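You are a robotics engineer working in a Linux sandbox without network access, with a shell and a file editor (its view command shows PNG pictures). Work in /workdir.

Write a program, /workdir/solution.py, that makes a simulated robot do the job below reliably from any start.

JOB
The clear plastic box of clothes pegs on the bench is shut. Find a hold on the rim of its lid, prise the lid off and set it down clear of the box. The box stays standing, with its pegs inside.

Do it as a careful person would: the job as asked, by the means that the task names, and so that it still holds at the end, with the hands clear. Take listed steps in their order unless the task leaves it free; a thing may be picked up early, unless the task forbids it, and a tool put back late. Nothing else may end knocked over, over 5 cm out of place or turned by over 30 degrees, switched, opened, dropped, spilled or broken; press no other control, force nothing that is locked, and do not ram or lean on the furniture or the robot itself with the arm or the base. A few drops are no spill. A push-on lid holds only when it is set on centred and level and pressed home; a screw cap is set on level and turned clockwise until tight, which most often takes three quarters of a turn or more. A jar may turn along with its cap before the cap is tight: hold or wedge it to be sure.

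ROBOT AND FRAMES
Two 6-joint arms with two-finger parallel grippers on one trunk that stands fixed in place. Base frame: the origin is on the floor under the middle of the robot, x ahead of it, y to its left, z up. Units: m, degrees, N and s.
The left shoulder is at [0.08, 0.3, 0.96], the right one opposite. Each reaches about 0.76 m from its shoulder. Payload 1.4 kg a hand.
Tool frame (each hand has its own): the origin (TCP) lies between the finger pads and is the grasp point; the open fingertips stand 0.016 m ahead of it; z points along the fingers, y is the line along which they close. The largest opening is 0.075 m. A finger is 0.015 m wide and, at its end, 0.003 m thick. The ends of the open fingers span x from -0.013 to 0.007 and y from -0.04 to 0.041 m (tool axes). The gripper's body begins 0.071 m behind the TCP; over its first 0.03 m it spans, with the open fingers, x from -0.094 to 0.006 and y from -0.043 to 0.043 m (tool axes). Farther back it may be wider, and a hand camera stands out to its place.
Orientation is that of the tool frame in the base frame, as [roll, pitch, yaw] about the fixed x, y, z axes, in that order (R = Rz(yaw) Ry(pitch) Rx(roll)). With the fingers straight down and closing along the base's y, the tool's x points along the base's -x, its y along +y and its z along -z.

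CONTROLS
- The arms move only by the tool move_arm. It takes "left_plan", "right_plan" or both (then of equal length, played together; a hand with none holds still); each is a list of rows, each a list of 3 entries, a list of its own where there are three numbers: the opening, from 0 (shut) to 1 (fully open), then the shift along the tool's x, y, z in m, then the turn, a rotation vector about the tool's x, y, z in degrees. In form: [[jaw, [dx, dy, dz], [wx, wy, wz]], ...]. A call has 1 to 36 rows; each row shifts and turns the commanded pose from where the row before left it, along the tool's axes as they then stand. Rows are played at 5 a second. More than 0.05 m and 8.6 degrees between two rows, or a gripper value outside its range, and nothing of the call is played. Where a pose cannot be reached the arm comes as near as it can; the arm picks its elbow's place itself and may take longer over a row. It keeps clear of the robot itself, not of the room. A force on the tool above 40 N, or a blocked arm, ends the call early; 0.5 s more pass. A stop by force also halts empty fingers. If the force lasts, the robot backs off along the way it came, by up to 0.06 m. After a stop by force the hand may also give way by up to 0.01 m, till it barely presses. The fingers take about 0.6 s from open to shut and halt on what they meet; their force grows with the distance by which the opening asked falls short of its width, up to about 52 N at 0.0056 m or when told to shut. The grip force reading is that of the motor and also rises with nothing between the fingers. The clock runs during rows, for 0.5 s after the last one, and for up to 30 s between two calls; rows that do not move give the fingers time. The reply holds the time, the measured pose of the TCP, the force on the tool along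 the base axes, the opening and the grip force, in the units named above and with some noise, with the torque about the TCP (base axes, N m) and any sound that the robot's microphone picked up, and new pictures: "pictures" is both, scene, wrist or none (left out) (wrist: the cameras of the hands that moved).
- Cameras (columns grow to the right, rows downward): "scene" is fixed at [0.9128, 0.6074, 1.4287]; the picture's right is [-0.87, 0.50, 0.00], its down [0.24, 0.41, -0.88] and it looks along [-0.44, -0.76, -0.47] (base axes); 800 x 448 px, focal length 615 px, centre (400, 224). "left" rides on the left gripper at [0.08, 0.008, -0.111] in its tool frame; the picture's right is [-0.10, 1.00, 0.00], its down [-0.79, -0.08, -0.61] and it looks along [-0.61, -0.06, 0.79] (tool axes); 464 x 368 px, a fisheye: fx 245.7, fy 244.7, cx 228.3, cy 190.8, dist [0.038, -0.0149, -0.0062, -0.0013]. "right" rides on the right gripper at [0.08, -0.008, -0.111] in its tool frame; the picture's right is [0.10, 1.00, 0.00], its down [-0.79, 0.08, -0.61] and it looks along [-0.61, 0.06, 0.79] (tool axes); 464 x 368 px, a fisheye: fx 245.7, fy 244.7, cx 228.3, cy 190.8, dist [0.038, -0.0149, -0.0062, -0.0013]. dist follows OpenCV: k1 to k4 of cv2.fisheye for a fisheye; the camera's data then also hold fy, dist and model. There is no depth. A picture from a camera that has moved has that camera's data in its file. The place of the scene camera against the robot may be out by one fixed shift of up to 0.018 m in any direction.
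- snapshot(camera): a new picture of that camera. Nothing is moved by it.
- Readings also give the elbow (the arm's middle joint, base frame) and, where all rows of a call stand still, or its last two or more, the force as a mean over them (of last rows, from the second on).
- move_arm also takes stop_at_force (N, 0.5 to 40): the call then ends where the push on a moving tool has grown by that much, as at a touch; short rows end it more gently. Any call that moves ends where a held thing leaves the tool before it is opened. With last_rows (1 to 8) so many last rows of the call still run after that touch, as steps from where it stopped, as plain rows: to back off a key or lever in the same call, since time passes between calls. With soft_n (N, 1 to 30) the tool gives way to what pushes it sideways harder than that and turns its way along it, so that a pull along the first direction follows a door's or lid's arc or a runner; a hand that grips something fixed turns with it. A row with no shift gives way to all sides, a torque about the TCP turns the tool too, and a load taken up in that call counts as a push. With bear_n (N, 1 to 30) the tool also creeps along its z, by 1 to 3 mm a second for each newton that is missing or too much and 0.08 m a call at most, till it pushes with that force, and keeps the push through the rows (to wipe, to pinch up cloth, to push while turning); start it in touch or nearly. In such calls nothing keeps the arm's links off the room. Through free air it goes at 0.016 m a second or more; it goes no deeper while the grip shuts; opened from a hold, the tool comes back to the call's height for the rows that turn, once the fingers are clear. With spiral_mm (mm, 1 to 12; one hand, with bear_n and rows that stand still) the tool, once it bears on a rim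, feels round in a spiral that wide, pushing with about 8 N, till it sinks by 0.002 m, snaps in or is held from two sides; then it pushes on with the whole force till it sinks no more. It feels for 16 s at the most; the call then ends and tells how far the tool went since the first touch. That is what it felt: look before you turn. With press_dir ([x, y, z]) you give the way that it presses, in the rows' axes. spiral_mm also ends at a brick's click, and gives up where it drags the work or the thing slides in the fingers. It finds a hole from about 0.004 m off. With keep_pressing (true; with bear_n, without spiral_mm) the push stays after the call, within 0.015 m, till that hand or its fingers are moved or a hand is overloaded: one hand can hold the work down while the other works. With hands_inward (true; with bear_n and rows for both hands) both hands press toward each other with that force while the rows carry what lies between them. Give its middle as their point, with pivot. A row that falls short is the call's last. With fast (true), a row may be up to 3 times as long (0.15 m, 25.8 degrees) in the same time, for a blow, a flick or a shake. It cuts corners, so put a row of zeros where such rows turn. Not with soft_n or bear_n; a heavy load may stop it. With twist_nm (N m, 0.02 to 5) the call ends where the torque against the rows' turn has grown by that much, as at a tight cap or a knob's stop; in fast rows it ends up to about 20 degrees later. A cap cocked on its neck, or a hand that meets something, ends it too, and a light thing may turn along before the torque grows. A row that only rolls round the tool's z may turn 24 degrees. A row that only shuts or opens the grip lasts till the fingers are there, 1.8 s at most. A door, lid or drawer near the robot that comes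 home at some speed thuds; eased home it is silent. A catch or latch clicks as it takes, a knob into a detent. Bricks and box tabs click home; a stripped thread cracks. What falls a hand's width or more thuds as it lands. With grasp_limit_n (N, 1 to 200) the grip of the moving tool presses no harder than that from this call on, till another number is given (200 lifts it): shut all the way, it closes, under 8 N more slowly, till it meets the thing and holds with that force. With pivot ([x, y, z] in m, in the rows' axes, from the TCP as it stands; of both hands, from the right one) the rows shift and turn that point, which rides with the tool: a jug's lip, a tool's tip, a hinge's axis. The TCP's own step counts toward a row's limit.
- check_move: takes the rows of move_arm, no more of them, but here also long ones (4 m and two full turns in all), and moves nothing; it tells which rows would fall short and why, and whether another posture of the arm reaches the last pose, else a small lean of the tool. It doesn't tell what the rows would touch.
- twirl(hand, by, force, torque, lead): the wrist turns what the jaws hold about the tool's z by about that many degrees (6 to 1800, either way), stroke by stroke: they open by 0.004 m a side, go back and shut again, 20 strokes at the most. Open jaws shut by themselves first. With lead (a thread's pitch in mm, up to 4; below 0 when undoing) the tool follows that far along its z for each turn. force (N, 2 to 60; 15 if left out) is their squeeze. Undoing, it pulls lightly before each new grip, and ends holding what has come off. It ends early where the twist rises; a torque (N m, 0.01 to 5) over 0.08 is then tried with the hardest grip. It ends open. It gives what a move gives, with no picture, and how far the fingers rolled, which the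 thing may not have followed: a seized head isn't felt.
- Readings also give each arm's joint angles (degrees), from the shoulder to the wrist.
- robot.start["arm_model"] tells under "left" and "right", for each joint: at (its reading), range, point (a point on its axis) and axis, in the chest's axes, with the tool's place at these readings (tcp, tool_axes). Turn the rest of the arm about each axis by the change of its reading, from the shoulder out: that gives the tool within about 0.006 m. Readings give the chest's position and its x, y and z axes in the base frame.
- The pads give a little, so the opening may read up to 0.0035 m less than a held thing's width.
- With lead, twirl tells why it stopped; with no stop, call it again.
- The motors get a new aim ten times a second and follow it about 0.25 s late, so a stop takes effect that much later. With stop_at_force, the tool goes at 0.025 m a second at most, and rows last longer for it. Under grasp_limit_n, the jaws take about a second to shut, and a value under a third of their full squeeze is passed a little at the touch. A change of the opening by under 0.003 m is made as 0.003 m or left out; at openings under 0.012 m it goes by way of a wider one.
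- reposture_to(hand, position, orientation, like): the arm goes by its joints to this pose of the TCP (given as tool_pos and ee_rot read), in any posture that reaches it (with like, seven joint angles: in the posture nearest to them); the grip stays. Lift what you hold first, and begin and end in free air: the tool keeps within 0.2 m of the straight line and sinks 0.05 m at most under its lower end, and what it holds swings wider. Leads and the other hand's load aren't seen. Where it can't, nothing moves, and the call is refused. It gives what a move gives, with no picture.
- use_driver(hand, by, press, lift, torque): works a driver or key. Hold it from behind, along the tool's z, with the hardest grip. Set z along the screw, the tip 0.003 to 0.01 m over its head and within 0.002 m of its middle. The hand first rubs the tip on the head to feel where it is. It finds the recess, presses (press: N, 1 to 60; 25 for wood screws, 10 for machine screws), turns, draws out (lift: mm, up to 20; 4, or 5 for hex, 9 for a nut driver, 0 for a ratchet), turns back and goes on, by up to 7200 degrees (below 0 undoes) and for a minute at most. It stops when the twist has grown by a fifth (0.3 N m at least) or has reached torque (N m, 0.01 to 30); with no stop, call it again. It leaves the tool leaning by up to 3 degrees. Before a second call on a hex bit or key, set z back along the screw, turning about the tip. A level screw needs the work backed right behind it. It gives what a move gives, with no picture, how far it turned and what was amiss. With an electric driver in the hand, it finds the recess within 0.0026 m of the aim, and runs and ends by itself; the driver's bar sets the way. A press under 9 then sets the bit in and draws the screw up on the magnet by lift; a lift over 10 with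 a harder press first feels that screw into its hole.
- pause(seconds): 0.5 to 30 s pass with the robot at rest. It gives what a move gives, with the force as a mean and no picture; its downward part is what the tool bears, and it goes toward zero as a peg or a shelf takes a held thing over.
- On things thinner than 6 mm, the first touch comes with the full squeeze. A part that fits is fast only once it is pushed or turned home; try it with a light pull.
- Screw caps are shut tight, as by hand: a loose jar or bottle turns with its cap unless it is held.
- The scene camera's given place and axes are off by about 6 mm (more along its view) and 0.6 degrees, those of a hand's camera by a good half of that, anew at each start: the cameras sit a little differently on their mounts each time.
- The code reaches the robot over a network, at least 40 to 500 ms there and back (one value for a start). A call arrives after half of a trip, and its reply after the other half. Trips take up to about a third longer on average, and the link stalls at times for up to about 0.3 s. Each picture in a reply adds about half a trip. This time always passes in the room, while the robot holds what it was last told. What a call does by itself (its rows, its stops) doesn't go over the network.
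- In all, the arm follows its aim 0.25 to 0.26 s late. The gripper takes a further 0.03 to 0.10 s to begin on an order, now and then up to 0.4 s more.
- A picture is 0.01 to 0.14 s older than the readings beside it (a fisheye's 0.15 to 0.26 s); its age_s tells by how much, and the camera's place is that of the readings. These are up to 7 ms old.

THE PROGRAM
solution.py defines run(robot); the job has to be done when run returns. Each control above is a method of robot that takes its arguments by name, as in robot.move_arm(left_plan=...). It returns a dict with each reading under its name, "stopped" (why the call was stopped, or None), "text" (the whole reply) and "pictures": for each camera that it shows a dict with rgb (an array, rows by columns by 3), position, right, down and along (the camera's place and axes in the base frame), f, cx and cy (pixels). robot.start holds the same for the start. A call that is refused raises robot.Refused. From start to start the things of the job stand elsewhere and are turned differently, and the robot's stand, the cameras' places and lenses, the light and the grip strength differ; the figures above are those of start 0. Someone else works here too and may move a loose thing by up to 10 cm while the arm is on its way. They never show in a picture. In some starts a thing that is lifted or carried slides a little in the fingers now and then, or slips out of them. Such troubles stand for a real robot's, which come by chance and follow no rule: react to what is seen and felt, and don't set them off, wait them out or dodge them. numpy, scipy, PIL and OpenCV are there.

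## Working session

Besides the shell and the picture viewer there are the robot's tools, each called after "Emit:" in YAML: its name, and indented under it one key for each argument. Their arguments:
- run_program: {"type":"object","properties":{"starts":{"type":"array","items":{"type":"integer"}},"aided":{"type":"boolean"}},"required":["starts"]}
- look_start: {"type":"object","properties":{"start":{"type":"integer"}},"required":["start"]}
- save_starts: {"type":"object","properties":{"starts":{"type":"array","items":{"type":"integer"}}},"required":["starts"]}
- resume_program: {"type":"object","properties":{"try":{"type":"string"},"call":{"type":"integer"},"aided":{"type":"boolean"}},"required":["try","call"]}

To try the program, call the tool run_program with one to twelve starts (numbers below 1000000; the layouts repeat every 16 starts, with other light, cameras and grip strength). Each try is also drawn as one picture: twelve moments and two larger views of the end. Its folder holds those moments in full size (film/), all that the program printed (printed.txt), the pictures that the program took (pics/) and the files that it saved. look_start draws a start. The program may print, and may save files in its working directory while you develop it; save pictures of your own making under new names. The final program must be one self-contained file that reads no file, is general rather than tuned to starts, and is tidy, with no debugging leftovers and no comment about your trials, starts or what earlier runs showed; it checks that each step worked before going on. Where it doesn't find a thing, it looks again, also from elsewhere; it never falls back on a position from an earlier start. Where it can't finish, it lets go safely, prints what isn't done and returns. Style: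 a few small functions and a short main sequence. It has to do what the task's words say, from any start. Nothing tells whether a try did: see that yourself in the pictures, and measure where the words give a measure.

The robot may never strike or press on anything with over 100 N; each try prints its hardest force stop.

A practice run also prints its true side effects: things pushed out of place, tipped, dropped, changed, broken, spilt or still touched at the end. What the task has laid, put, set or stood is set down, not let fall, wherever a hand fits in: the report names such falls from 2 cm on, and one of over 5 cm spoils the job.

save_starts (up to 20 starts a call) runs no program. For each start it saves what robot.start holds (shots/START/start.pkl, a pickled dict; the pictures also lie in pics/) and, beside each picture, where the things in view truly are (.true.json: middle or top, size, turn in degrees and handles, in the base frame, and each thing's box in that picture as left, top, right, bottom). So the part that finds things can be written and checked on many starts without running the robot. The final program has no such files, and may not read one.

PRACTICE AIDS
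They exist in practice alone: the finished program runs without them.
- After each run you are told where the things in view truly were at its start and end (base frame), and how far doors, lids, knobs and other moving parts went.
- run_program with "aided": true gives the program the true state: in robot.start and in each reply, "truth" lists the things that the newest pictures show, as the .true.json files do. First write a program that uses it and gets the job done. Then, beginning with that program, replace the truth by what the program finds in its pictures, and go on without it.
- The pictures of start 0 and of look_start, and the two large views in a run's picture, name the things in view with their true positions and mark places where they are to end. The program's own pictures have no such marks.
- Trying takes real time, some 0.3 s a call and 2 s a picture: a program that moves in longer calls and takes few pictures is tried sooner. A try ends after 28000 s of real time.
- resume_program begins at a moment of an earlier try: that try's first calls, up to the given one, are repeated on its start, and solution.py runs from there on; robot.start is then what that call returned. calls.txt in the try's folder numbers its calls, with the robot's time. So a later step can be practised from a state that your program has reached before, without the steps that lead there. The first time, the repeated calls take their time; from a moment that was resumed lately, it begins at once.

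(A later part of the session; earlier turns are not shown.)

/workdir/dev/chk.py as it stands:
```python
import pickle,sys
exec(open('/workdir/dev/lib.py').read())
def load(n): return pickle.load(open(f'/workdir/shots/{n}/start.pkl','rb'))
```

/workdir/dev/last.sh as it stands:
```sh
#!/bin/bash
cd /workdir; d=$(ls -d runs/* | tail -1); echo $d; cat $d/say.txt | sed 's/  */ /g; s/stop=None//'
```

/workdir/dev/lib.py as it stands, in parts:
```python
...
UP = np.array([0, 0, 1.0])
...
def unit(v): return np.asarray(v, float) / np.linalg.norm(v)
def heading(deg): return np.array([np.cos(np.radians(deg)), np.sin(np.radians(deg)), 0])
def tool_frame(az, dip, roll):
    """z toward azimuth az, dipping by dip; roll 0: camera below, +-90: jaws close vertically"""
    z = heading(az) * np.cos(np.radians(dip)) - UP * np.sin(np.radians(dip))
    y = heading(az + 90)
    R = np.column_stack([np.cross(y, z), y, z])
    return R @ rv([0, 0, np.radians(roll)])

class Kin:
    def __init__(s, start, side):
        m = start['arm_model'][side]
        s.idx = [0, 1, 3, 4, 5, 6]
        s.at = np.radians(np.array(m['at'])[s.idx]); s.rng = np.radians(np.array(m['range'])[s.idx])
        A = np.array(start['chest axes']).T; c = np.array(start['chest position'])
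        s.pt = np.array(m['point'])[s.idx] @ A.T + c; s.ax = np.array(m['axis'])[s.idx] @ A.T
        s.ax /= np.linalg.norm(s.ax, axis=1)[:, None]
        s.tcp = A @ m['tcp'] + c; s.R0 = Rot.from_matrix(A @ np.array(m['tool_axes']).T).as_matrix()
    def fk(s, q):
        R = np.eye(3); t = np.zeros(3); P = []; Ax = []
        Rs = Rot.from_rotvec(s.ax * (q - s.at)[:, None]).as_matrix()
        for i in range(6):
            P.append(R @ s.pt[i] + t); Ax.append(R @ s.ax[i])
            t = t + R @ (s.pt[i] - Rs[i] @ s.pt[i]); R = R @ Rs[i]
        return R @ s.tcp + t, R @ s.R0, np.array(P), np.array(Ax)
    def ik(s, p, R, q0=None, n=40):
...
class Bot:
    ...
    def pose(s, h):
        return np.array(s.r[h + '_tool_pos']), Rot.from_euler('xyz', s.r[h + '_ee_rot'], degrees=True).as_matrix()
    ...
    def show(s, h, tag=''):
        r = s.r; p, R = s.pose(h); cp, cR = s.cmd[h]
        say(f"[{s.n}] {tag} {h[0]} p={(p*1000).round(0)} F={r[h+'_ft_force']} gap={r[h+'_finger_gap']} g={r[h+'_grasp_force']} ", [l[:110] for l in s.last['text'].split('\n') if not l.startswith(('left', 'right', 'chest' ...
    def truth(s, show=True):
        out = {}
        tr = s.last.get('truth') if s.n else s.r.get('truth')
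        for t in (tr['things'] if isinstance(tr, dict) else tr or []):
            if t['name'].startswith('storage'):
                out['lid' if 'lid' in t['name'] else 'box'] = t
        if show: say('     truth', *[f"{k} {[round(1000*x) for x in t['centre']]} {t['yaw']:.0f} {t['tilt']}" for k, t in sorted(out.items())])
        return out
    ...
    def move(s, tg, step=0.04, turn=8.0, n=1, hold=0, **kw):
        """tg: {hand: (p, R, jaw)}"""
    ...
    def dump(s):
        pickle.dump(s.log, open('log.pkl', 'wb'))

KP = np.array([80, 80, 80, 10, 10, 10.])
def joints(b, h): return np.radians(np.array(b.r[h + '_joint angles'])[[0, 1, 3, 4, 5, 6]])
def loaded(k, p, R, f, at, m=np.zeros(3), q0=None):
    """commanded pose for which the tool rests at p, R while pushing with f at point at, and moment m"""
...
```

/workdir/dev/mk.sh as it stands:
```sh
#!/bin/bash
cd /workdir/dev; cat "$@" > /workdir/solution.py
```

View /tmp/m.png

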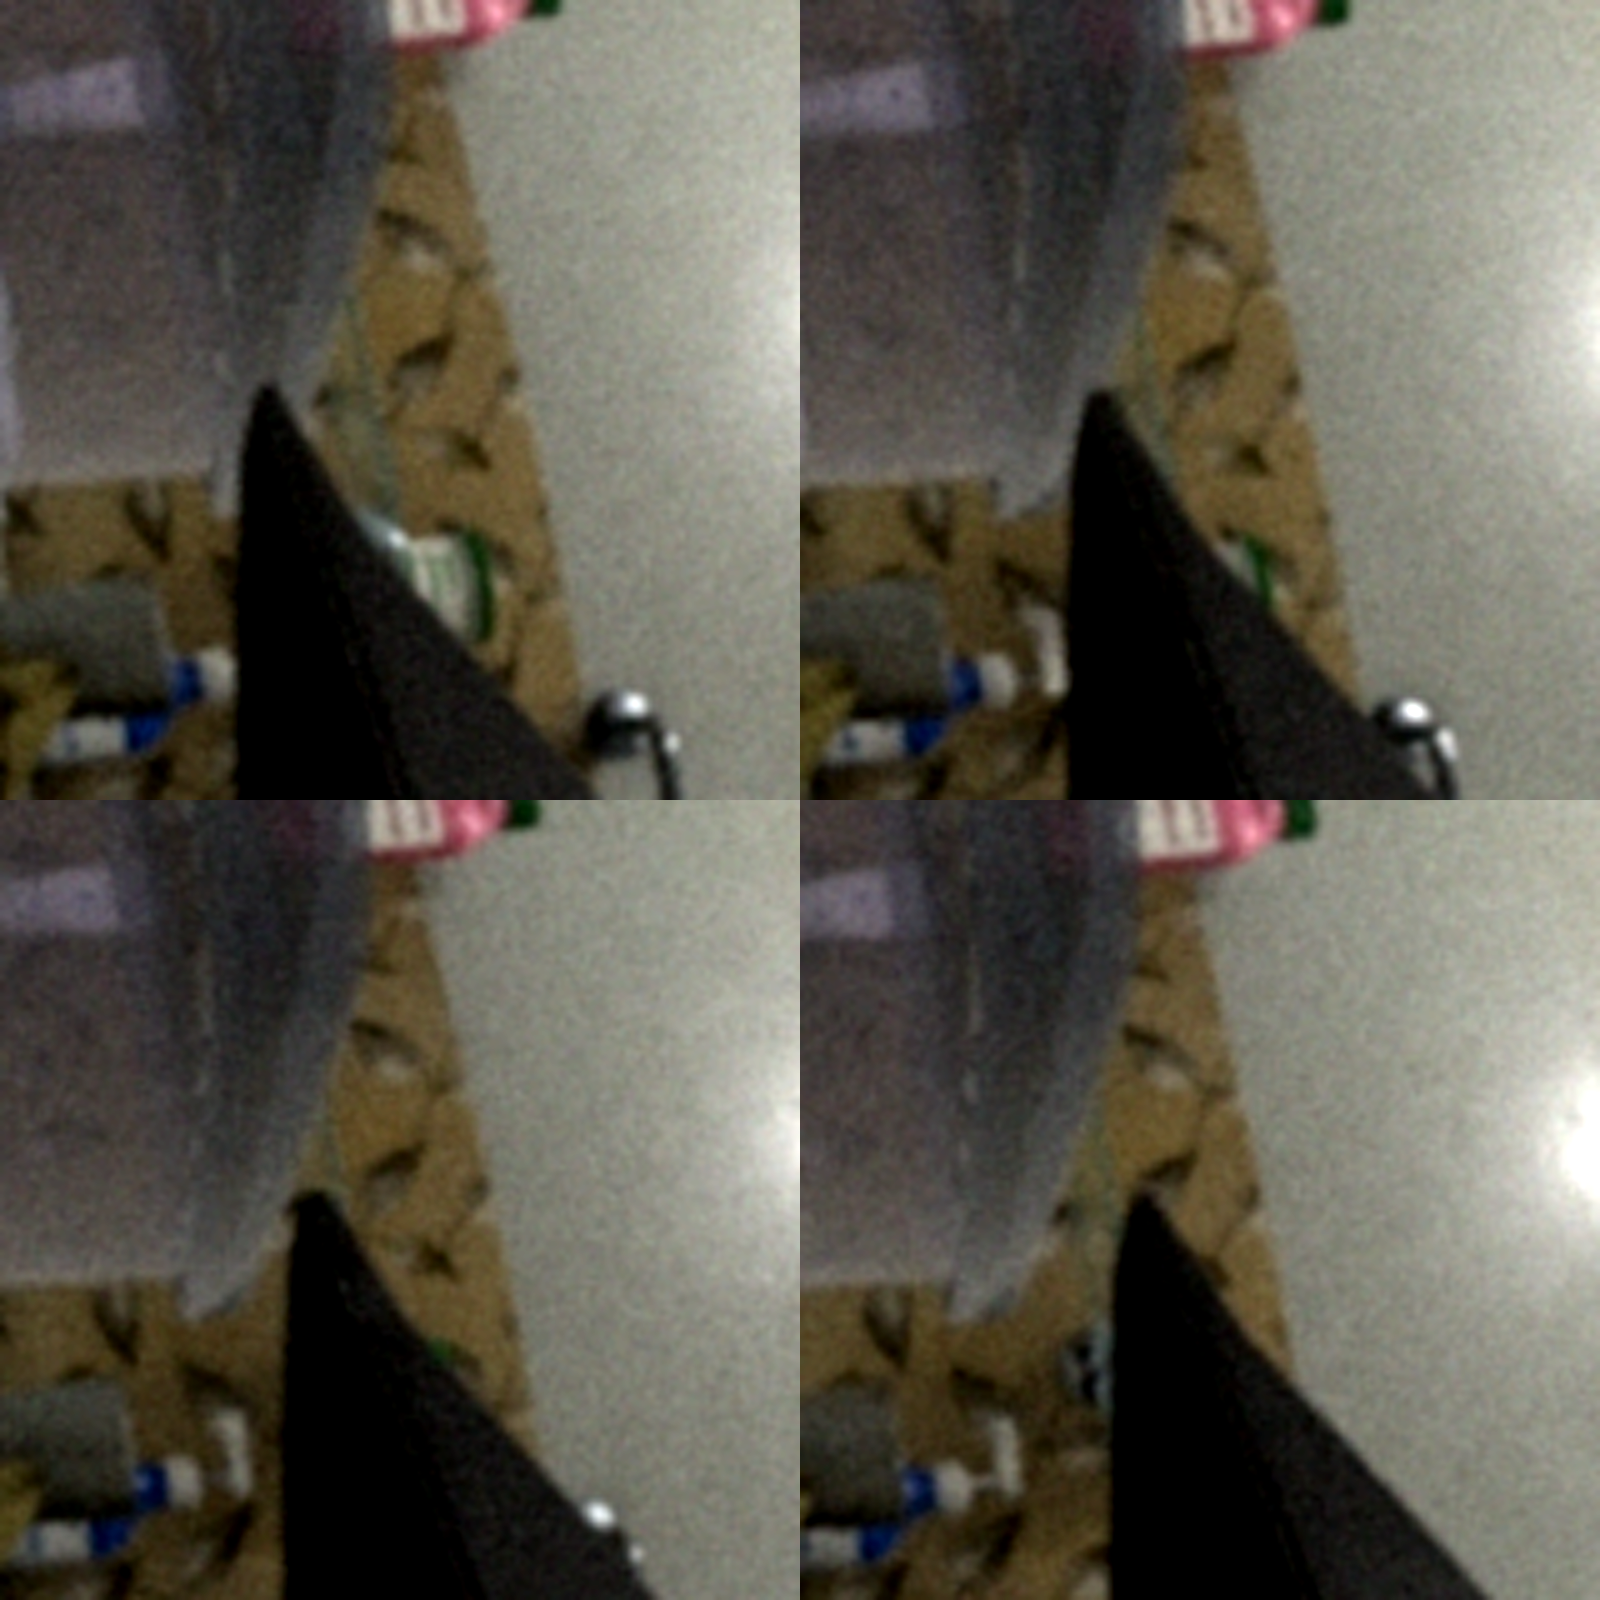

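```bash
cd /workdir
cd dev; cat > e14.py <<'EOF'
def run(robot):
    b = Bot(robot); A = 'right'; B = 'left'
    kA, kB = Kin(robot.start, A), Kin(robot.start, B)
    Y = np.array([0, 1., 0]); X = np.array([1., 0, 0])
    RB = tool_frame(-57, 3, 90); pB = np.array([0.54, 0.152, 0.957])
    def tcpA(tip, RA, gap=0.075): return tip - RA @ [0.005, -gap / 2 - 0.002, 0.016]
    def tipA():
        p, R = b.pose(A); return p + R @ [0.005, -b.r[A + '_finger_gap'] / 2 - 0.002, 0.016]
    b.move({A: ([0.38, -0.3, 1.0], tool_frame(0, 55, 0), 0.7), B: ([0.38, 0.3, 1.0], tool_frame(0, 55, 0), 0.6)})
    RA = tool_frame(52, 0, 94); tip = np.array([0.535, -0.072, 0.888])
    b.move({A: (tcpA(tip, RA, 0.0525) - 0.06 * Y, RA, 0.7), B: (pB + 0.05 * Y, RB, 0.6)})
    b.move({A: (tcpA(tip, RA, 0.0525) - 0.008 * Y, RA, 0.7), B: (pB, RB, 0.6)}, step=0.01); b.show(A, 'in'); b.show(B); b.truth()
    b.move({B: (None, None, 0)}, n=3, hold=2); b.show(B, 'pinch'); b.truth()
    pB, RB = b.pose(B); hB = np.array([0.53, 0.138, 0.96])
    def sq(N, U, gap, cop=0.012, pics='none', n=3):
        f = N * Y; t = tip + UP * min(0, 0.062 - gap)
        a = loaded(kA, tcpA(t, RA, gap), RA, f + U * UP, t + cop * UP, q0=joints(b, A)); c = loaded(kB, pB, RB, -f - (2 + 0.35 * N) * UP, hB, q0=joints(b, B))
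        b.move({A: (*a, gap / 0.075), B: (*c, 0)}, step=0.01, n=n, hold=2, pictures=pics); b.show(A, f'N{N} U{U} tip {(tipA()*1000).round(1)} lean {np.degrees(np.arcsin(b.pose(A)[1][1,1])):.1f}')
        if pics != 'none': b.show(B); b.truth()
    sq(6, 0, 0.0525, 0.026); sq(15, 2, 0.0525, 0.026, 'wrist')
    RA = b.pose(A)[1]
    sq(15, 5, 0.057)
    sq(15, 6, 0.061, pics='wrist')
    sq(20, 8, 0.064, pics='wrist')
    sq(25, 10, 0.068, pics='wrist')
    sq(29, 12, 0.0715, pics='wrist'); sq(29, 12, 0.075, pics='both')
    sq(29, 15, 0.075, pics='wrist')
    b.dump()
EOF
./mk.sh lib.py e14.py
```

```text
(no output)
```

Emit:
run_program:
  starts: [15]
  aided: true

```text
start 15: the program ran to its end; ended at 27 s after 13 calls; force stops 0; side effects: peg box is still touched; peg box/cap is still touched; picture: runs/019_start15/film.png
truly, at the start (base frame, m): storage box middle [0.56, 0.026, 0.897], turned 0.0 degrees; peg jaw middle [0.509, 0.079, 0.844], turned to -0.0 degrees (shut 0.0, open 14.0); clothes peg middle [0.514, 0.075, 0.844], turned 93.0 degrees; peg jaw middle [0.533, 0.073, 0.844], turned to -0.0 degrees (shut 0.0, open 14.0); clothes peg middle [0.538, 0.069, 0.844], turned 91.0 degrees; peg jaw middle [0.557, 0.076, 0.844], turned to -0.0 degrees (shut 0.0, open 14.0); clothes peg middle [0.562, 0.072, 0.844], turned 89.0 degrees; peg jaw middle [0.581, 0.079, 0.844], turned to -0.0 degrees (shut 0.0, open 14.0); clothes peg middle [0.586, 0.075, 0.844], turned 87.0 degrees; peg jaw middle [0.508, -0.018, 0.844], turned to -0.0 degrees (shut 0.0, open 14.0); clothes peg middle [0.514, -0.023, 0.844], turned 87.0 degrees; peg jaw middle [0.605, 0.073, 0.844], turned to -0.0 degrees (shut 0.0, open 14.0); clothes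 peg middle [0.61, 0.068, 0.844], turned 85.0 degrees; peg jaw middle [0.532, -0.016, 0.844], turned to -0.0 degrees (shut 0.0, open 14.0); clothes peg middle [0.538, -0.02, 0.844], turned 93.0 degrees; storage box lid middle [0.56, 0.026, 0.96], turned 0.0 degrees
truly, at the end (base frame, m): storage box middle [0.567, 0.031, 0.899], turned 1.0 degrees; clothes peg middle [0.522, -0.021, 0.848], turned 88.0 degrees; peg jaw middle [0.516, -0.016, 0.847], turned to -0.0 degrees (shut 0.0, open 14.0); peg jaw middle [0.54, -0.013, 0.847], turned to -0.0 degrees (shut 0.0, open 14.0); clothes peg middle [0.546, -0.017, 0.848], turned 95.0 degrees; peg jaw middle [0.564, -0.009, 0.847], turned to -0.0 degrees (shut 0.0, open 14.0); clothes peg middle [0.57, -0.014, 0.847], turned 93.0 degrees; peg jaw middle [0.588, -0.015, 0.847], turned to -0.0 degrees (shut 0.0, open 14.0); clothes peg middle [0.594, -0.019, 0.848], turned 91.0 degrees; storage box lid middle [0.566, 0.031, 0.966], turned 1.0 degrees; peg jaw middle [0.613, -0.011, 0.847], turned to -0.0 degrees (shut 0.0, open 14.0); clothes peg middle [0.52, 0.079, 0.845], turned 94.0 degrees; peg jaw middle [0.514, 0.083, 0.845], turned to -0.0 degrees (shut 0.0, open 14.0); peg jaw middle [0.539, 0.078, 0.845], turned to -0.0 degrees (shut 0.0, open 14.0); clothes peg middle [0.544, 0.073, 0.846], turned 92.0 degrees; peg jaw middle [0.563, 0.081, 0.845], turned to -0.0 degrees (shut 0.0, open 14.0)
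truly, parts that move: peg jaw turns from 0 (shut) to 14 (open) degrees: -0 at the start, -0 to -0 on the way, -0 at the end; peg jaw turns from 0 (shut) to 14 (open) degrees: -0 at the start, -0 to -0 on the way, -0 at the end; peg jaw turns from 0 (shut) to 14 (open) degrees: -0 at the start, -0 to -0 on the way, -0 at the end; peg jaw turns from 0 (shut) to 14 (open) degrees: -0 at the start, -0 to -0 on the way, -0 at the end; peg jaw turns from 0 (shut) to 14 (open) degrees: -0 at the start, -0 to -0 on the way, -0 at the end; peg jaw turns from 0 (shut) to 14 (open) degrees: -0 at the start, -0 to -0 on the way, -0 at the end; peg jaw turns from 0 (shut) to 14 (open) degrees: -0 at the start, -0 to -0 on the way, -0 at the end; peg jaw turns from 0 (shut) to 14 (open) degrees: -0 at the start, -0 to -0 on the way, -0 at the end
```

```bash
cd /workdir; dev/last.sh; ls runs/019*/pics | grep png | tr '\n' ' '
```

```text
runs/019_start15
[3] in r p=[ 528. -100. 917.] F=[-3.1, -2.0, 2.0] gap=0.0529 g=0.1 
[3] l p=[538. 152. 957.] F=[-4.1, 1.5, 2.9] gap=0.0451 g=0.0 
 truth box [560, 27, 897] 0 0 lid [560, 27, 960] 0 0
[4] pinch l p=[539. 153. 957.] F=[-2.0, 1.0, 0.4] gap=0.0126 g=55.5 
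 truth box [560, 28, 897] 0 0 lid [560, 27, 960] 0 0
[5] N6 U0 tip [534.6 -78.4 889.3] lean -2.5 r p=[530. -95. 917.] F=[-3.5, -8.9, -0.2] gap=0.0529 g=0.0 
[6] N15 U2 tip [532.6 -75. 889.8] lean -3.2 r p=[529. -92. 918.] F=[-2.8, -17.4, -0.5] gap=0.0529 g=0.1 
[6] l p=[537. 150. 954.] F=[-1.2, 13.7, 5.4] gap=0.0129 g=55.2 
 truth box [563, 30, 897] 1 0 lid [563, 30, 960] 1 0
[7] N15 U5 tip [532.8 -74.5 889.3] lean -3.6 r p=[529. -92. 919.] F=[-2.2, -15.8, -3.8] gap=0.0566 g=0.1 
[8] N15 U6 tip [532.9 -74.5 887.5] lean -3.5 r p=[529. -92. 919.] F=[-1.6, -15.6, -7.7] gap=0.0598 g=0.1 
[8] l p=[537. 150. 954.] F=[-1.3, 13.7, 6.7] gap=0.0129 g=54.9 
 truth box [563, 30, 898] 1 1 lid [563, 31, 961] 1 1
[9] N20 U8 tip [532.6 -73. 886.8] lean -3.5 r p=[529. -91. 919.] F=[-1.1, -19.6, -8.7] gap=0.0621 g=0.1 
[9] l p=[537. 149. 954.] F=[-1.1, 18.8, 9.5] gap=0.0129 g=54.9 
 truth box [564, 30, 899] 1 1 lid [564, 31, 961] 1 1
[10] N25 U10 tip [532.7 -71.7 885.1] lean -3.5 r p=[529. -90. 920.] F=[-2.2, -24.8, -10.1] gap=0.0662 g=0.0 
[10] l p=[537. 147. 953.] F=[-2.4, 23.1, 10.5] gap=0.0129 g=55.3 
 truth box [565, 30, 899] 1 1 lid [565, 31, 962] 1 1
LIMIT 3.810396347934102e-05 [ 7. 48. 118. -77. 45. 95.] [ 17. 44. 115. -88. 33. 101.]
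[11] N29 U12 tip [531.8 -69.6 883.9] lean -3.8 r p=[529. -88. 921.] F=[-4.3, -26.8, -9.2] gap=0.0713 g=0.7 ['heard: pop']
[11] l p=[536. 146. 953.] F=[-0.2, 25.1, 9.2] gap=0.0129 g=54.9 ['heard: pop']
 truth box [565, 31, 899] 0 1 lid [566, 31, 964] 1 2
LIMIT 7.143057184888561e-05 [ 7. 49. 118. -77. 45. 95.] [ 17. 44. 115. -89. 33. 101.]
[12] N29 U12 tip [532.5 -69.1 882.8] lean -3.8 r p=[529. -88. 922.] F=[-3.4, -26.3, -8.0] gap=0.075 g=0.3 
[12] l p=[537. 146. 952.] F=[0.3, 25.2, 10.0] gap=0.0131 g=54.6 
 truth box [566, 31, 899] 0 1 lid [566, 31, 965] 1 3
LIMIT 8.683603097073793e-05 [ 7. 49. 118. -77. 45. 95.] [ 17. 43. 114. -92. 33. 102.]
[13] N29 U15 tip [534.5 -69. 885. ] lean -3.6 r p=[531. -87. 924.] F=[-3.2, -27.6, -11.8] gap=0.075 g=0.5 
[13] l p=[537. 146. 952.] F=[0.2, 26.7, 10.2] gap=0.0126 g=54.6 
 truth box [567, 31, 899] 1 1 lid [566, 31, 966] 1 3
000_left.png 000_right.png 000_scene.png 008_left.png 008_right.png 010_left.png 010_right.png 012_left.png 012_right.png 013_left.png 013_right.png 014_left.png 014_right.png 016_left.png 016_right.png 016_scene.png 017_left.png 017_right.png 
```

```bash
cd /workdir
cd dev; python3 - <<'EOF'
s=open('e14.py').read()
i=s.index("    sq(6, 0"); j=s.index("    b.dump")
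s=s[:i]+"""    sq(6, 0, 0.0525, 0.026); sq(15, 2, 0.0525, 0.026)
    RA = b.pose(A)[1]
    sq(15, 3, 0.057)
    sq(22, 0, 0.057); sq(29, 0, 0.057); sq(29, 0, 0.061); sq(29, 0, 0.065, pics='scene')
    for U in (3, 6, 8, 10, 12):
        sq(29, U, 0.065 if U < 8 else 0.069)
        if 'pop' in b.last['text']: break
    for N in (32, 35, 38):
        sq(N, 0.3 * N, 0.069); b.show(B)
        if b.last['stopped']: break
"""+s[j:]
open('e15.py','w').write(s)
EOF
./mk.sh lib.py e15.py
python3 - <<'EOF'
exec(open('/workdir/dev/chk.py').read())
st=load(15)
for side in ('left','right'):
    k=Kin(st,side); print(side, np.degrees(k.at).round(), '\n', k.pt.round(3), '\n',k.ax.round(2), k.tcp)
EOF
```

```text
left [ 0. 27. 93. 60. 90. -0.] 
 [[0.06  0.3   0.919]
 [0.08  0.3   0.96 ]
 [0.198 0.3   1.196]
 [0.441 0.3   1.126]
 [0.48  0.3   1.052]
 [0.441 0.3   1.016]] 
 [[ 0.    0.   -1.  ]
 [ 0.    1.    0.  ]
 [ 0.    1.    0.  ]
 [ 0.    1.    0.  ]
 [ 1.   -0.    0.  ]
 [-0.   -0.01  1.  ]] [0.3967 0.3011 0.8854]
right [-0. 27. 94. 60. 90. -0.] 
 [[ 0.06  -0.3    0.919]
 [ 0.08  -0.3    0.96 ]
 [ 0.198 -0.3    1.196]
 [ 0.44  -0.301  1.125]
 [ 0.48  -0.302  1.051]
 [ 0.44  -0.301  1.015]] 
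 [[ 0.    0.    1.  ]
 [ 0.    1.    0.  ]
 [ 0.    1.    0.  ]
 [ 0.    1.    0.  ]
 [-1.    0.    0.  ]
 [-0.    0.01 -1.  ]] [ 0.3963 -0.3002  0.8845]
```

Emit:
run_program:
  starts: [15]
  aided: true

```text
start 15: the program ran to its end; ended at 37 s after 19 calls; force stops 0; side effects: peg box is still touched; peg box/cap is still touched; picture: runs/020_start15/film.png
truly, at the start (base frame, m): storage box middle [0.56, 0.026, 0.897], turned 0.0 degrees; peg jaw middle [0.509, 0.079, 0.844], turned to -0.0 degrees (shut 0.0, open 14.0); clothes peg middle [0.514, 0.075, 0.844], turned 93.0 degrees; peg jaw middle [0.533, 0.073, 0.844], turned to -0.0 degrees (shut 0.0, open 14.0); clothes peg middle [0.538, 0.069, 0.844], turned 91.0 degrees; peg jaw middle [0.557, 0.076, 0.844], turned to -0.0 degrees (shut 0.0, open 14.0); clothes peg middle [0.562, 0.072, 0.844], turned 89.0 degrees; peg jaw middle [0.581, 0.079, 0.844], turned to -0.0 degrees (shut 0.0, open 14.0); clothes peg middle [0.586, 0.075, 0.844], turned 87.0 degrees; peg jaw middle [0.508, -0.018, 0.844], turned to -0.0 degrees (shut 0.0, open 14.0); clothes peg middle [0.514, -0.023, 0.844], turned 87.0 degrees; peg jaw middle [0.605, 0.073, 0.844], turned to -0.0 degrees (shut 0.0, open 14.0); clothes peg middle [0.61, 0.068, 0.844], turned 85.0 degrees; peg jaw middle [0.532, -0.016, 0.844], turned to -0.0 degrees (shut 0.0, open 14.0); clothes peg middle [0.538, -0.02, 0.844], turned 93.0 degrees; storage box lid middle [0.56, 0.026, 0.96], turned 0.0 degrees
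truly, at the end (base frame, m): storage box middle [0.565, 0.031, 0.897], turned 1.0 degrees; clothes peg middle [0.52, -0.02, 0.845], turned 88.0 degrees; peg jaw middle [0.515, -0.016, 0.845], turned to -0.0 degrees (shut 0.0, open 14.0); peg jaw middle [0.538, -0.013, 0.845], turned to -0.0 degrees (shut 0.0, open 14.0); clothes peg middle [0.544, -0.017, 0.845], turned 95.0 degrees; peg jaw middle [0.562, -0.009, 0.845], turned to -0.0 degrees (shut 0.0, open 14.0); clothes peg middle [0.568, -0.013, 0.845], turned 93.0 degrees; peg jaw middle [0.587, -0.015, 0.845], turned to -0.0 degrees (shut 0.0, open 14.0); clothes peg middle [0.592, -0.019, 0.845], turned 90.0 degrees; storage box lid middle [0.565, 0.031, 0.96], turned 1.0 degrees; peg jaw middle [0.611, -0.011, 0.845], turned to -0.0 degrees (shut 0.0, open 14.0); clothes peg middle [0.519, 0.078, 0.845], turned 94.0 degrees; clothes peg middle [0.616, -0.016, 0.845], turned 88.0 degrees; peg jaw middle [0.513, 0.083, 0.844], turned to -0.0 degrees (shut 0.0, open 14.0); peg jaw middle [0.537, 0.077, 0.844], turned to -0.0 degrees (shut 0.0, open 14.0); clothes peg middle [0.543, 0.073, 0.845], turned 92.0 degrees
truly, parts that move: peg jaw turns from 0 (shut) to 14 (open) degrees: -0 at the start, -0 to -0 on the way, -0 at the end; peg jaw turns from 0 (shut) to 14 (open) degrees: -0 at the start, -0 to -0 on the way, -0 at the end; peg jaw turns from 0 (shut) to 14 (open) degrees: -0 at the start, -0 to -0 on the way, -0 at the end; peg jaw turns from 0 (shut) to 14 (open) degrees: -0 at the start, -0 to -0 on the way, -0 at the end; peg jaw turns from 0 (shut) to 14 (open) degrees: -0 at the start, -0 to -0 on the way, -0 at the end; peg jaw turns from 0 (shut) to 14 (open) degrees: -0 at the start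, -0 to -0 on the way, -0 at the end; peg jaw turns from 0 (shut) to 14 (open) degrees: -0 at the start, -0 to -0 on the way, -0 at the end; peg jaw turns from 0 (shut) to 14 (open) degrees: -0 at the start, -0 to -0 on the way, -0 at the end
```

```bash
cd /workdir; dev/last.sh
```

```text
runs/020_start15
[3] in r p=[ 528. -100. 916.] F=[-2.1, -1.6, 1.5] gap=0.0529 g=0.1 
[3] l p=[539. 153. 956.] F=[-3.4, 1.1, 2.5] gap=0.0451 g=0.0 
 truth box [560, 28, 897] 0 0 lid [560, 28, 960] 0 0
[4] pinch l p=[539. 152. 956.] F=[-2.2, 0.7, 0.3] gap=0.0129 g=54.5 
 truth box [560, 28, 897] 0 0 lid [560, 28, 960] 0 0
[5] N6 U0 tip [533.1 -78.6 888.4] lean -2.7 r p=[529. -96. 916.] F=[-4.6, -9.8, 0.8] gap=0.0529 g=0.0 
[6] N15 U2 tip [532. -75.3 889.9] lean -3.1 r p=[528. -93. 918.] F=[-2.5, -16.6, -1.7] gap=0.0529 g=0.1 
[7] N15 U3 tip [531.6 -74.8 887.9] lean -3.5 r p=[528. -92. 918.] F=[-1.1, -16.1, -3.3] gap=0.0566 g=0.0 
[8] N22 U0 tip [529.9 -73. 886.7] lean -3.6 r p=[527. -91. 916.] F=[-1.2, -21.6, -0.6] gap=0.0568 g=0.0 
[9] N29 U0 tip [529.1 -71. 886.3] lean -3.7 r p=[526. -89. 916.] F=[-5.0, -28.4, 0.0] gap=0.0568 g=0.1 
[10] N29 U0 tip [528.6 -70.6 883.5] lean -3.9 r p=[526. -89. 915.] F=[-1.9, -28.2, -2.4] gap=0.0605 g=0.0 
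[11] N29 U0 tip [528.2 -70.4 879. ] lean -3.8 r p=[527. -88. 913.] F=[-3.7, -28.5, -1.1] gap=0.0651 g=0.1 
[11] l p=[536. 145. 952.] F=[-0.5, 26.8, 13.1] gap=0.0129 g=54.4 
 truth box [564, 30, 897] 1 0 lid [564, 30, 960] 1 0
[12] N29 U3 tip [528.4 -70.1 880.2] lean -4.0 r p=[527. -88. 914.] F=[-4.2, -27.6, -2.5] gap=0.0651 g=0.1 
[13] N29 U6 tip [528.8 -70.2 880.9] lean -4.1 r p=[527. -88. 915.] F=[-3.1, -27.8, -5.8] gap=0.0651 g=0.0 
[14] N29 U8 tip [529.1 -70.1 879.6] lean -4.1 r p=[528. -88. 914.] F=[-4.9, -28.4, -5.5] gap=0.0674 g=0.0 
[15] N29 U10 tip [529.2 -70.1 880.3] lean -4.2 r p=[528. -88. 915.] F=[-0.4, -27.5, -8.8] gap=0.0674 g=0.1 
[16] N29 U12 tip [529.5 -70. 880.9] lean -4.2 r p=[528. -88. 916.] F=[-0.2, -28.4, -11.5] gap=0.0674 g=0.1 
[17] N32 U9.6 tip [529.1 -69. 880.5] lean -4.2 r p=[528. -87. 915.] F=[-2.6, -30.9, -8.9] gap=0.0674 g=0.0 
[17] l p=[536. 144. 953.] F=[-0.3, 28.3, 12.5] gap=0.0129 g=55.1 
[18] N35 U10.5 tip [528.8 -68.5 881.1] lean -4.3 r p=[527. -87. 916.] F=[-0.2, -32.5, -10.0] gap=0.0674 g=0.1 
[18] l p=[535. 143. 953.] F=[-1.0, 31.8, 13.2] gap=0.0129 g=55.0 
[19] N38 U11.4 tip [528.4 -67.7 881.6] lean -4.3 r p=[527. -86. 916.] F=[-2.7, -35.8, -11.2] gap=0.0674 g=0.0 
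[19] l p=[534. 143. 953.] F=[0.1, 34.2, 13.9] gap=0.0129 g=54.5 
```

```bash
cd /workdir
cat > dev/feas.py <<'EOF'
exec(open('/workdir/dev/chk.py').read())
st=load(15); K={s:Kin(st,s) for s in ('left','right')}
def cmdq(k,p,R,f,at,q0):
    q,e=k.ik(p,R,q0); pp,RR,P,Ax=k.fk(q)
    return q,q+np.cross(Ax,at-P)@f/KP,e
def frameA(az,n,dip,lean=4):
    z=heading(az)*np.cos(np.radians(dip))-UP*np.sin(np.radians(dip))
    w=n*np.cos(np.radians(lean))+UP*np.sin(np.radians(lean))
    y=unit(np.cross(z,w)); y*=np.sign(y[2])
    return np.column_stack([np.cross(y,z),y,z])
def margin(k,q,qc,e):
    q,qc=np.degrees(q),np.degrees(qc); r=np.degrees(k.rng)
    m=dict(ik=20-e*2e4, pitch=qc[3]+92, yaw=min(qc[4]-14,166-qc[4]), roll=118-abs(qc[5]), lag=2*(28-np.abs(qc-q)[3:].max()), elbow=min(q[2]-25,qc[2]-15,172-qc[2]))
    n=min(m,key=m.get); return m[n],n
def ev(c,phi,L,s,N=36,verbose=False):
    n=heading(phi); t=heading(phi-90); out={}
    tip=c-n*(L/2-0.007)+t*s; tip[2]=0.88
    best=(-99,)
    q0=np.radians([10,50,110,-70,50,95])
    for obl in (25,32,39,46,52):
      for dip in (0,5):
        R=frameA(phi-obl,n,dip); p=tip-R@[0.005,-0.0375,0.016]
        q,qc,e=cmdq(K['right'],p,R,N*n+0.44*N*UP,tip,q0)
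        best=max(best,(*margin(K['right'],q,qc,e),obl,dip))
    out['A']=best; best=(-99,)
    q0=np.radians([10,30,130,-70,50,-90])
    for obl in (27,33,39):
        R=tool_frame(phi-180+obl,2,90); tip=c+n*L/2+t*(s+0.02); tip[2]=0.9595
        p=tip-R@[-0.011,0,0.016]
        q,qc,e=cmdq(K['left'],p,R,-N*n-0.4*N*UP,tip-t*0.02,q0)
        best=max(best,(*margin(K['left'],q,qc,e),obl))
    out['B']=best
    return out
if __name__=='__main__':
  for c in ([0.56,0.0],[0.66,0.0],[0.6,0.15],[0.6,-0.15],[0.66,-0.1],[0.66,0.1]):
    print(c)
    for phi in range(50,150,10):
        row=[]
        for s in (-0.035,0.0):
            o=ev(np.array(c+[0.]),phi,0.2,s); row.append(f"A {o['A'][0]:5.0f} {o['A'][1]:5s} {o['A'][2:]} B {o['B'][0]:5.0f} {o['B'][1]:5s} {o['B'][2]}")
        print('  ',phi,' | '.join(row))
EOF
python3 dev/feas.py
```

```text
[0.56, 0.0]Traceback (most recent call last):
  File "/workdir/dev/feas.py", line 40, in <module>
    o=ev(np.array(c+[0.]),phi,0.2,s); row.append(f"A {o['A'][0]:5.0f} {o['A'][1]:5s} {o['A'][2:]} B {o['B'][0]:5.0f} {o['B'][1]:5s} {o['B'][2]}")
                                                                                                                      ~~~~~~^^^
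IndexError: tuple index out of range
```

```bash
cd /workdir; sed -i 's/best=(-99,)/best=(-1e9,)/g' dev/feas.py; python3 dev/feas.py
```

```text
[0.56, 0.0]
   50 A   -23 pitch (52, 5) B  -420 ik    39 | A   -23 pitch (52, 5) B   -27 yaw   39
   60 A   -19 pitch (25, 5) B   -24 yaw   39 | A   -13 pitch (25, 5) B   -22 yaw   39
   70 A    -6 pitch (25, 5) B   -13 yaw   39 | A     0 pitch (25, 5) B   -12 yaw   39
   80 A     7 roll  (25, 5) B    -1 yaw   39 | A     8 pitch (32, 5) B    -1 yaw   39
   90 A     9 pitch (39, 5) B     8 yaw   33 | A    12 roll  (39, 5) B     7 lag   39
   100 A     6 lag   (52, 5) B    18 yaw   27 | A     6 yaw   (46, 0) B    16 yaw   27
   110 A    -3 yaw   (52, 0) B    18 lag   27 | A    -1 yaw   (52, 0) B    18 lag   27
   120 A   -13 yaw   (52, 0) B    18 lag   27 | A   -12 yaw   (52, 0) B    18 lag   27
   130 A   -23 yaw   (52, 0) B    18 lag   27 | A   -21 yaw   (52, 0) B    18 lag   27
   140 A   -32 yaw   (52, 0) B    17 lag   27 | A  -246 ik    (52, 0) B    17 lag   27
[0.66, 0.0]
   50 A    -9 pitch (25, 5) B  -328 ik    39 | A    -5 pitch (25, 5) B  -800 ik    39
   60 A    -1 pitch (25, 5) B   -24 yaw   39 | A     3 roll  (25, 5) B   -23 yaw   39
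   70 A     5 pitch (32, 5) B   -14 yaw   39 | A    10 pitch (25, 0) B   -13 yaw   39
   80 A    11 roll  (25, 0) B    -3 yaw   39 | A    12 roll  (32, 0) B    -2 yaw   39
   90 A    13 roll  (39, 0) B     7 lag   39 | A    13 roll  (46, 0) B     7 lag   39
   100 A     9 yaw   (52, 0) B    15 yaw   27 | A     9 yaw   (52, 0) B    13 yaw   27
   110 A    -3 yaw   (52, 0) B    18 lag   27 | A    -2 yaw   (52, 0) B    18 lag   27
   120 A   -14 yaw   (52, 0) B    18 lag   27 | A  -373 ik    (52, 0) B    18 lag   27
   130 A  -708 ik    (52, 0) B    18 lag   27 | A -1200 ik    (52, 0) B    18 lag   27
   140 A -1579 ik    (52, 0) B    18 lag   27 | A -2001 ik    (52, 0) B    18 lag   27
[0.6, 0.15]
   50 A    -4 pitch (52, 0) B -4747 ik    39 | A    -5 pitch (52, 0) B -2577 ik    33
   60 A    -6 pitch (25, 5) B -3105 ik    39 | A    -4 lag   (25, 5) B -1832 ik    39
   70 A     1 pitch (25, 5) B   -27 yaw   39 | A     3 roll  (25, 5) B   -27 yaw   39
   80 A     6 lag   (32, 5) B   -21 yaw   39 | A    11 pitch (25, 0) B   -19 yaw   39
   90 A    11 roll  (25, 0) B    -9 yaw   39 | A    12 roll  (32, 0) B    -9 yaw   39
   100 A    13 roll  (39, 0) B     4 yaw   39 | A    13 roll  (46, 0) B     4 yaw   39
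   110 A    10 yaw   (46, 0) B    13 lag   33 | A    11 yaw   (46, 0) B    12 yaw   33
   120 A     2 yaw   (52, 0) B    19 lag   27 | A     3 yaw   (52, 0) B    19 lag   27
   130 A   -11 elbow (52, 0) B    18 lag   27 | A  -629 ik    (52, 0) B    18 lag   27
   140 A  -940 ik    (52, 0) B    18 lag   27 | A -1460 ik    (52, 0) B    18 lag   27
[0.6, -0.15]
   50 A   -16 pitch (25, 5) B   -20 yaw   39 | A    -9 pitch (25, 5) B  -295 ik    39
   60 A    -1 pitch (25, 5) B   -10 yaw   39 | A     5 pitch (25, 5) B    -9 yaw   39
   70 A     9 roll  (25, 5) B     3 yaw   39 | A    10 roll  (32, 5) B     3 yaw   39
   80 A     8 pitch (46, 5) B    11 yaw   33 | A     8 yaw   (46, 5) B    10 yaw   33
   90 A     1 yaw   (52, 0) B    19 lag   27 | A     2 yaw   (52, 0) B    19 lag   27
   100 A   -10 yaw   (52, 0) B    18 lag   27 | A    -8 yaw   (52, 0) B    18 lag   27
   110 A   -20 yaw   (52, 0) B    18 lag   27 | A   -18 yaw   (52, 0) B    18 lag   27
   120 A   -29 yaw   (52, 0) B    18 lag   27 | A   -27 yaw   (52, 0) B    18 lag   27
   130 A  -230 ik    (52, 0) B    17 lag   27 | A  -295 ik    (52, 0) B    18 lag   27
   140 A  -783 ik    (52, 0) B    17 lag   27 | A  -882 ik    (52, 0) B    17 lag   27
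[0.66, -0.1]
   50 A    -8 pitch (25, 5) B  -523 ik    39 | A    -3 pitch (25, 5) B -1086 ik    39
   60 A     4 pitch (25, 5) B   -16 yaw   39 | A     5 roll  (25, 5) B  -296 ik    39
   70 A     9 roll  (32, 5) B    -4 yaw   39 | A    11 roll  (25, 0) B    -4 yaw   39
   80 A    12 roll  (46, 5) B     7 lag   39 | A    13 roll  (39, 0) B     7 lag   39
   90 A     9 yaw   (52, 0) B    12 lag   33 | A    10 yaw   (52, 0) B    13 lag   33
   100 A    -3 yaw   (52, 0) B    18 lag   27 | A    -2 yaw   (52, 0) B    18 lag   27
   110 A   -14 yaw   (52, 0) B    18 lag   27 | A   -12 yaw   (52, 0) B    18 lag   27
   120 A   -23 yaw   (52, 0) B    18 lag   27 | A  -425 ik    (52, 0) B    18 lag   27
   130 A  -801 ik    (52, 0) B    18 lag   27 | A -1229 ik    (52, 0) B    18 lag   27
   140 A -1539 ik    (52, 0) B    17 lag   27 | A -2014 ik    (52, 0) B    17 lag   27
[0.66, 0.1]
   50 A    -5 pitch (52, 0) B  -635 ik    39 | A    -5 pitch (52, 0) B  -686 ik    39
   60 A    -1 lag   (25, 5) B  -493 ik    39 | A     0 lag   (25, 5) B   -33 ik    39
   70 A     4 pitch (25, 0) B   -24 yaw   39 | A    10 pitch (25, 0) B   -23 yaw   39
   80 A    11 roll  (25, 0) B   -14 yaw   39 | A    12 roll  (32, 0) B   -13 yaw   39
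   90 A    13 roll  (39, 0) B    -2 yaw   39 | A    13 roll  (46, 0) B    -2 yaw   39
   100 A    13 roll  (46, 0) B     7 lag   39 | A    13 roll  (46, 0) B     7 lag   39
   110 A     7 yaw   (52, 0) B    16 yaw   27 | A     8 yaw   (52, 0) B    14 yaw   27
   120 A    -4 yaw   (52, 0) B    18 lag   27 | A  -606 ik    (52, 0) B    18 lag   27
   130 A  -893 ik    (52, 0) B    18 lag   27 | A -1440 ik    (52, 0) B    18 lag   27
   140 A -1774 ik    (52, 0) B    18 lag   27 | A -2257 ik    (52, 0) B    18 lag   27
```

```bash
cd /workdir; cat > dev/top.py <<'EOF'
import pickle, numpy as np, cv2, sys
def project(pic, P):
    d = P - np.array(pic['position']); x, y, z = d @ pic['right'], d @ pic['down'], d @ pic['along']
    if pic.get('model') and 'fish' in pic['model']:
        r = np.hypot(x, y) + 1e-9; th = np.arctan2(r, z); k = pic['dist']
        s = th * (1 + k[0]*th**2 + k[1]*th**4 + k[2]*th**6 + k[3]*th**8) / r
    else: s = 1 / np.maximum(z, 1e-6)
    return np.stack([pic['cx'] + pic['f'] * x * s, pic['cy'] + pic.get('fy', pic['f']) * y * s], -1)
def top(pic, z=0.835, res=0.003):
    xs = np.arange(1.05, 0.3, -res); ys = np.arange(0.8, -0.8, -res)
    P = np.stack([*np.meshgrid(xs, ys, indexing='ij'), np.full((len(xs), len(ys)), z)], -1)
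    uv = project(pic, P).astype(np.float32)
    return cv2.remap(np.ascontiguousarray(pic['rgb'][..., ::-1]), uv[..., 0], uv[..., 1], cv2.INTER_LINEAR)
if __name__ == '__main__':
    ims = []
    for n in range(16):
        st = pickle.load(open(f'shots/{n}/start.pkl', 'rb')); pic = st['pictures']['scene']
        if n == 0: print({k: v for k, v in pic.items() if k != 'rgb'}, {k: v for k, v in st['pictures']['left'].items() if k != 'rgb'})
        print(n, np.round(pic['position'], 2), pic['f'], pic['rgb'].shape, pic.get('dist'))
        im = top(pic)
        for x in (0.4, 0.6, 0.8): cv2.line(im, (0, int((1.05 - x) / .003)), (999, int((1.05 - x) / .003)), (0, 255, 255), 1)
        for y in (-0.4, 0, 0.4): cv2.line(im, (int((.8 - y) / .003), 0), (int((.8 - y) / .003), 999), (0, 255, 255), 1)
        cv2.putText(im, str(n), (5, 20), 0, 0.7, (0, 0, 255), 2); ims.append(im)
    ims += [ims[0] * 0] * 2
    cv2.imwrite('/tmp/m.png', np.vstack([np.hstack(ims[i:i + 3]) for i in range(0, 18, 3)]))
EOF
python3 dev/top.py
```

```text
{'position': array([0.9128, 0.6074, 1.4287]), 'right': array([-0.8679,  0.4968,  0.    ]), 'down': array([ 0.2352,  0.4109, -0.8808]), 'along': array([-0.4375, -0.7644, -0.4735]), 'f': 615.4, 'cx': 400.0, 'cy': 224.0, 'age_s': 0.121} {'position': array([0.314 , 0.3088, 1.0025]), 'right': array([ 0.1008,  0.9949, -0.0088]), 'down': array([ 0.7976, -0.0756,  0.5984]), 'along': array([ 0.5948, -0.0673, -0.8011]), 'f': 245.7, 'cx': 228.3, 'cy': 190.8, 'fy': 244.7, 'dist': array([ 0.038 , -0.0149, -0.0062, -0.0013]), 'model': 'fisheye', 'age_s': 0.198}
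0 [0.91 0.61 1.43] 615.4 (448, 800, 3) None
1 [ 0.08 -0.53  1.95] 615.4 (448, 800, 3) None
2 [0.31 0.49 1.63] 615.4 (448, 800, 3) None
3 [0.22 0.58 1.49] 499.5 (448, 800, 3) None
4 [0.28 0.49 1.61] 492.8 (448, 800, 3) None
5 [0.98 0.54 1.42] 615.4 (448, 800, 3) None
6 [0.22 0.95 1.61] 615.4 (448, 800, 3) None
7 [ 0.18 -0.68  1.9 ] 615.4 (448, 800, 3) None
8 [ 0.13 -0.48  1.54] 510.2 (448, 800, 3) None
9 [0.22 0.49 1.62] 615.4 (448, 800, 3) None
10 [0.2  0.76 1.83] 615.4 (448, 800, 3) None
11 [ 0.19 -0.41  1.63] 615.4 (448, 800, 3) None
12 [ 0.15 -0.46  1.57] 501.4 (448, 800, 3) None
13 [0.65 0.64 1.49] 615.4 (448, 800, 3) None
14 [0.3  0.54 1.58] 480.2 (448, 800, 3) None
15 [-0.08 -0.71  2.28] 615.4 (448, 800, 3) None
```

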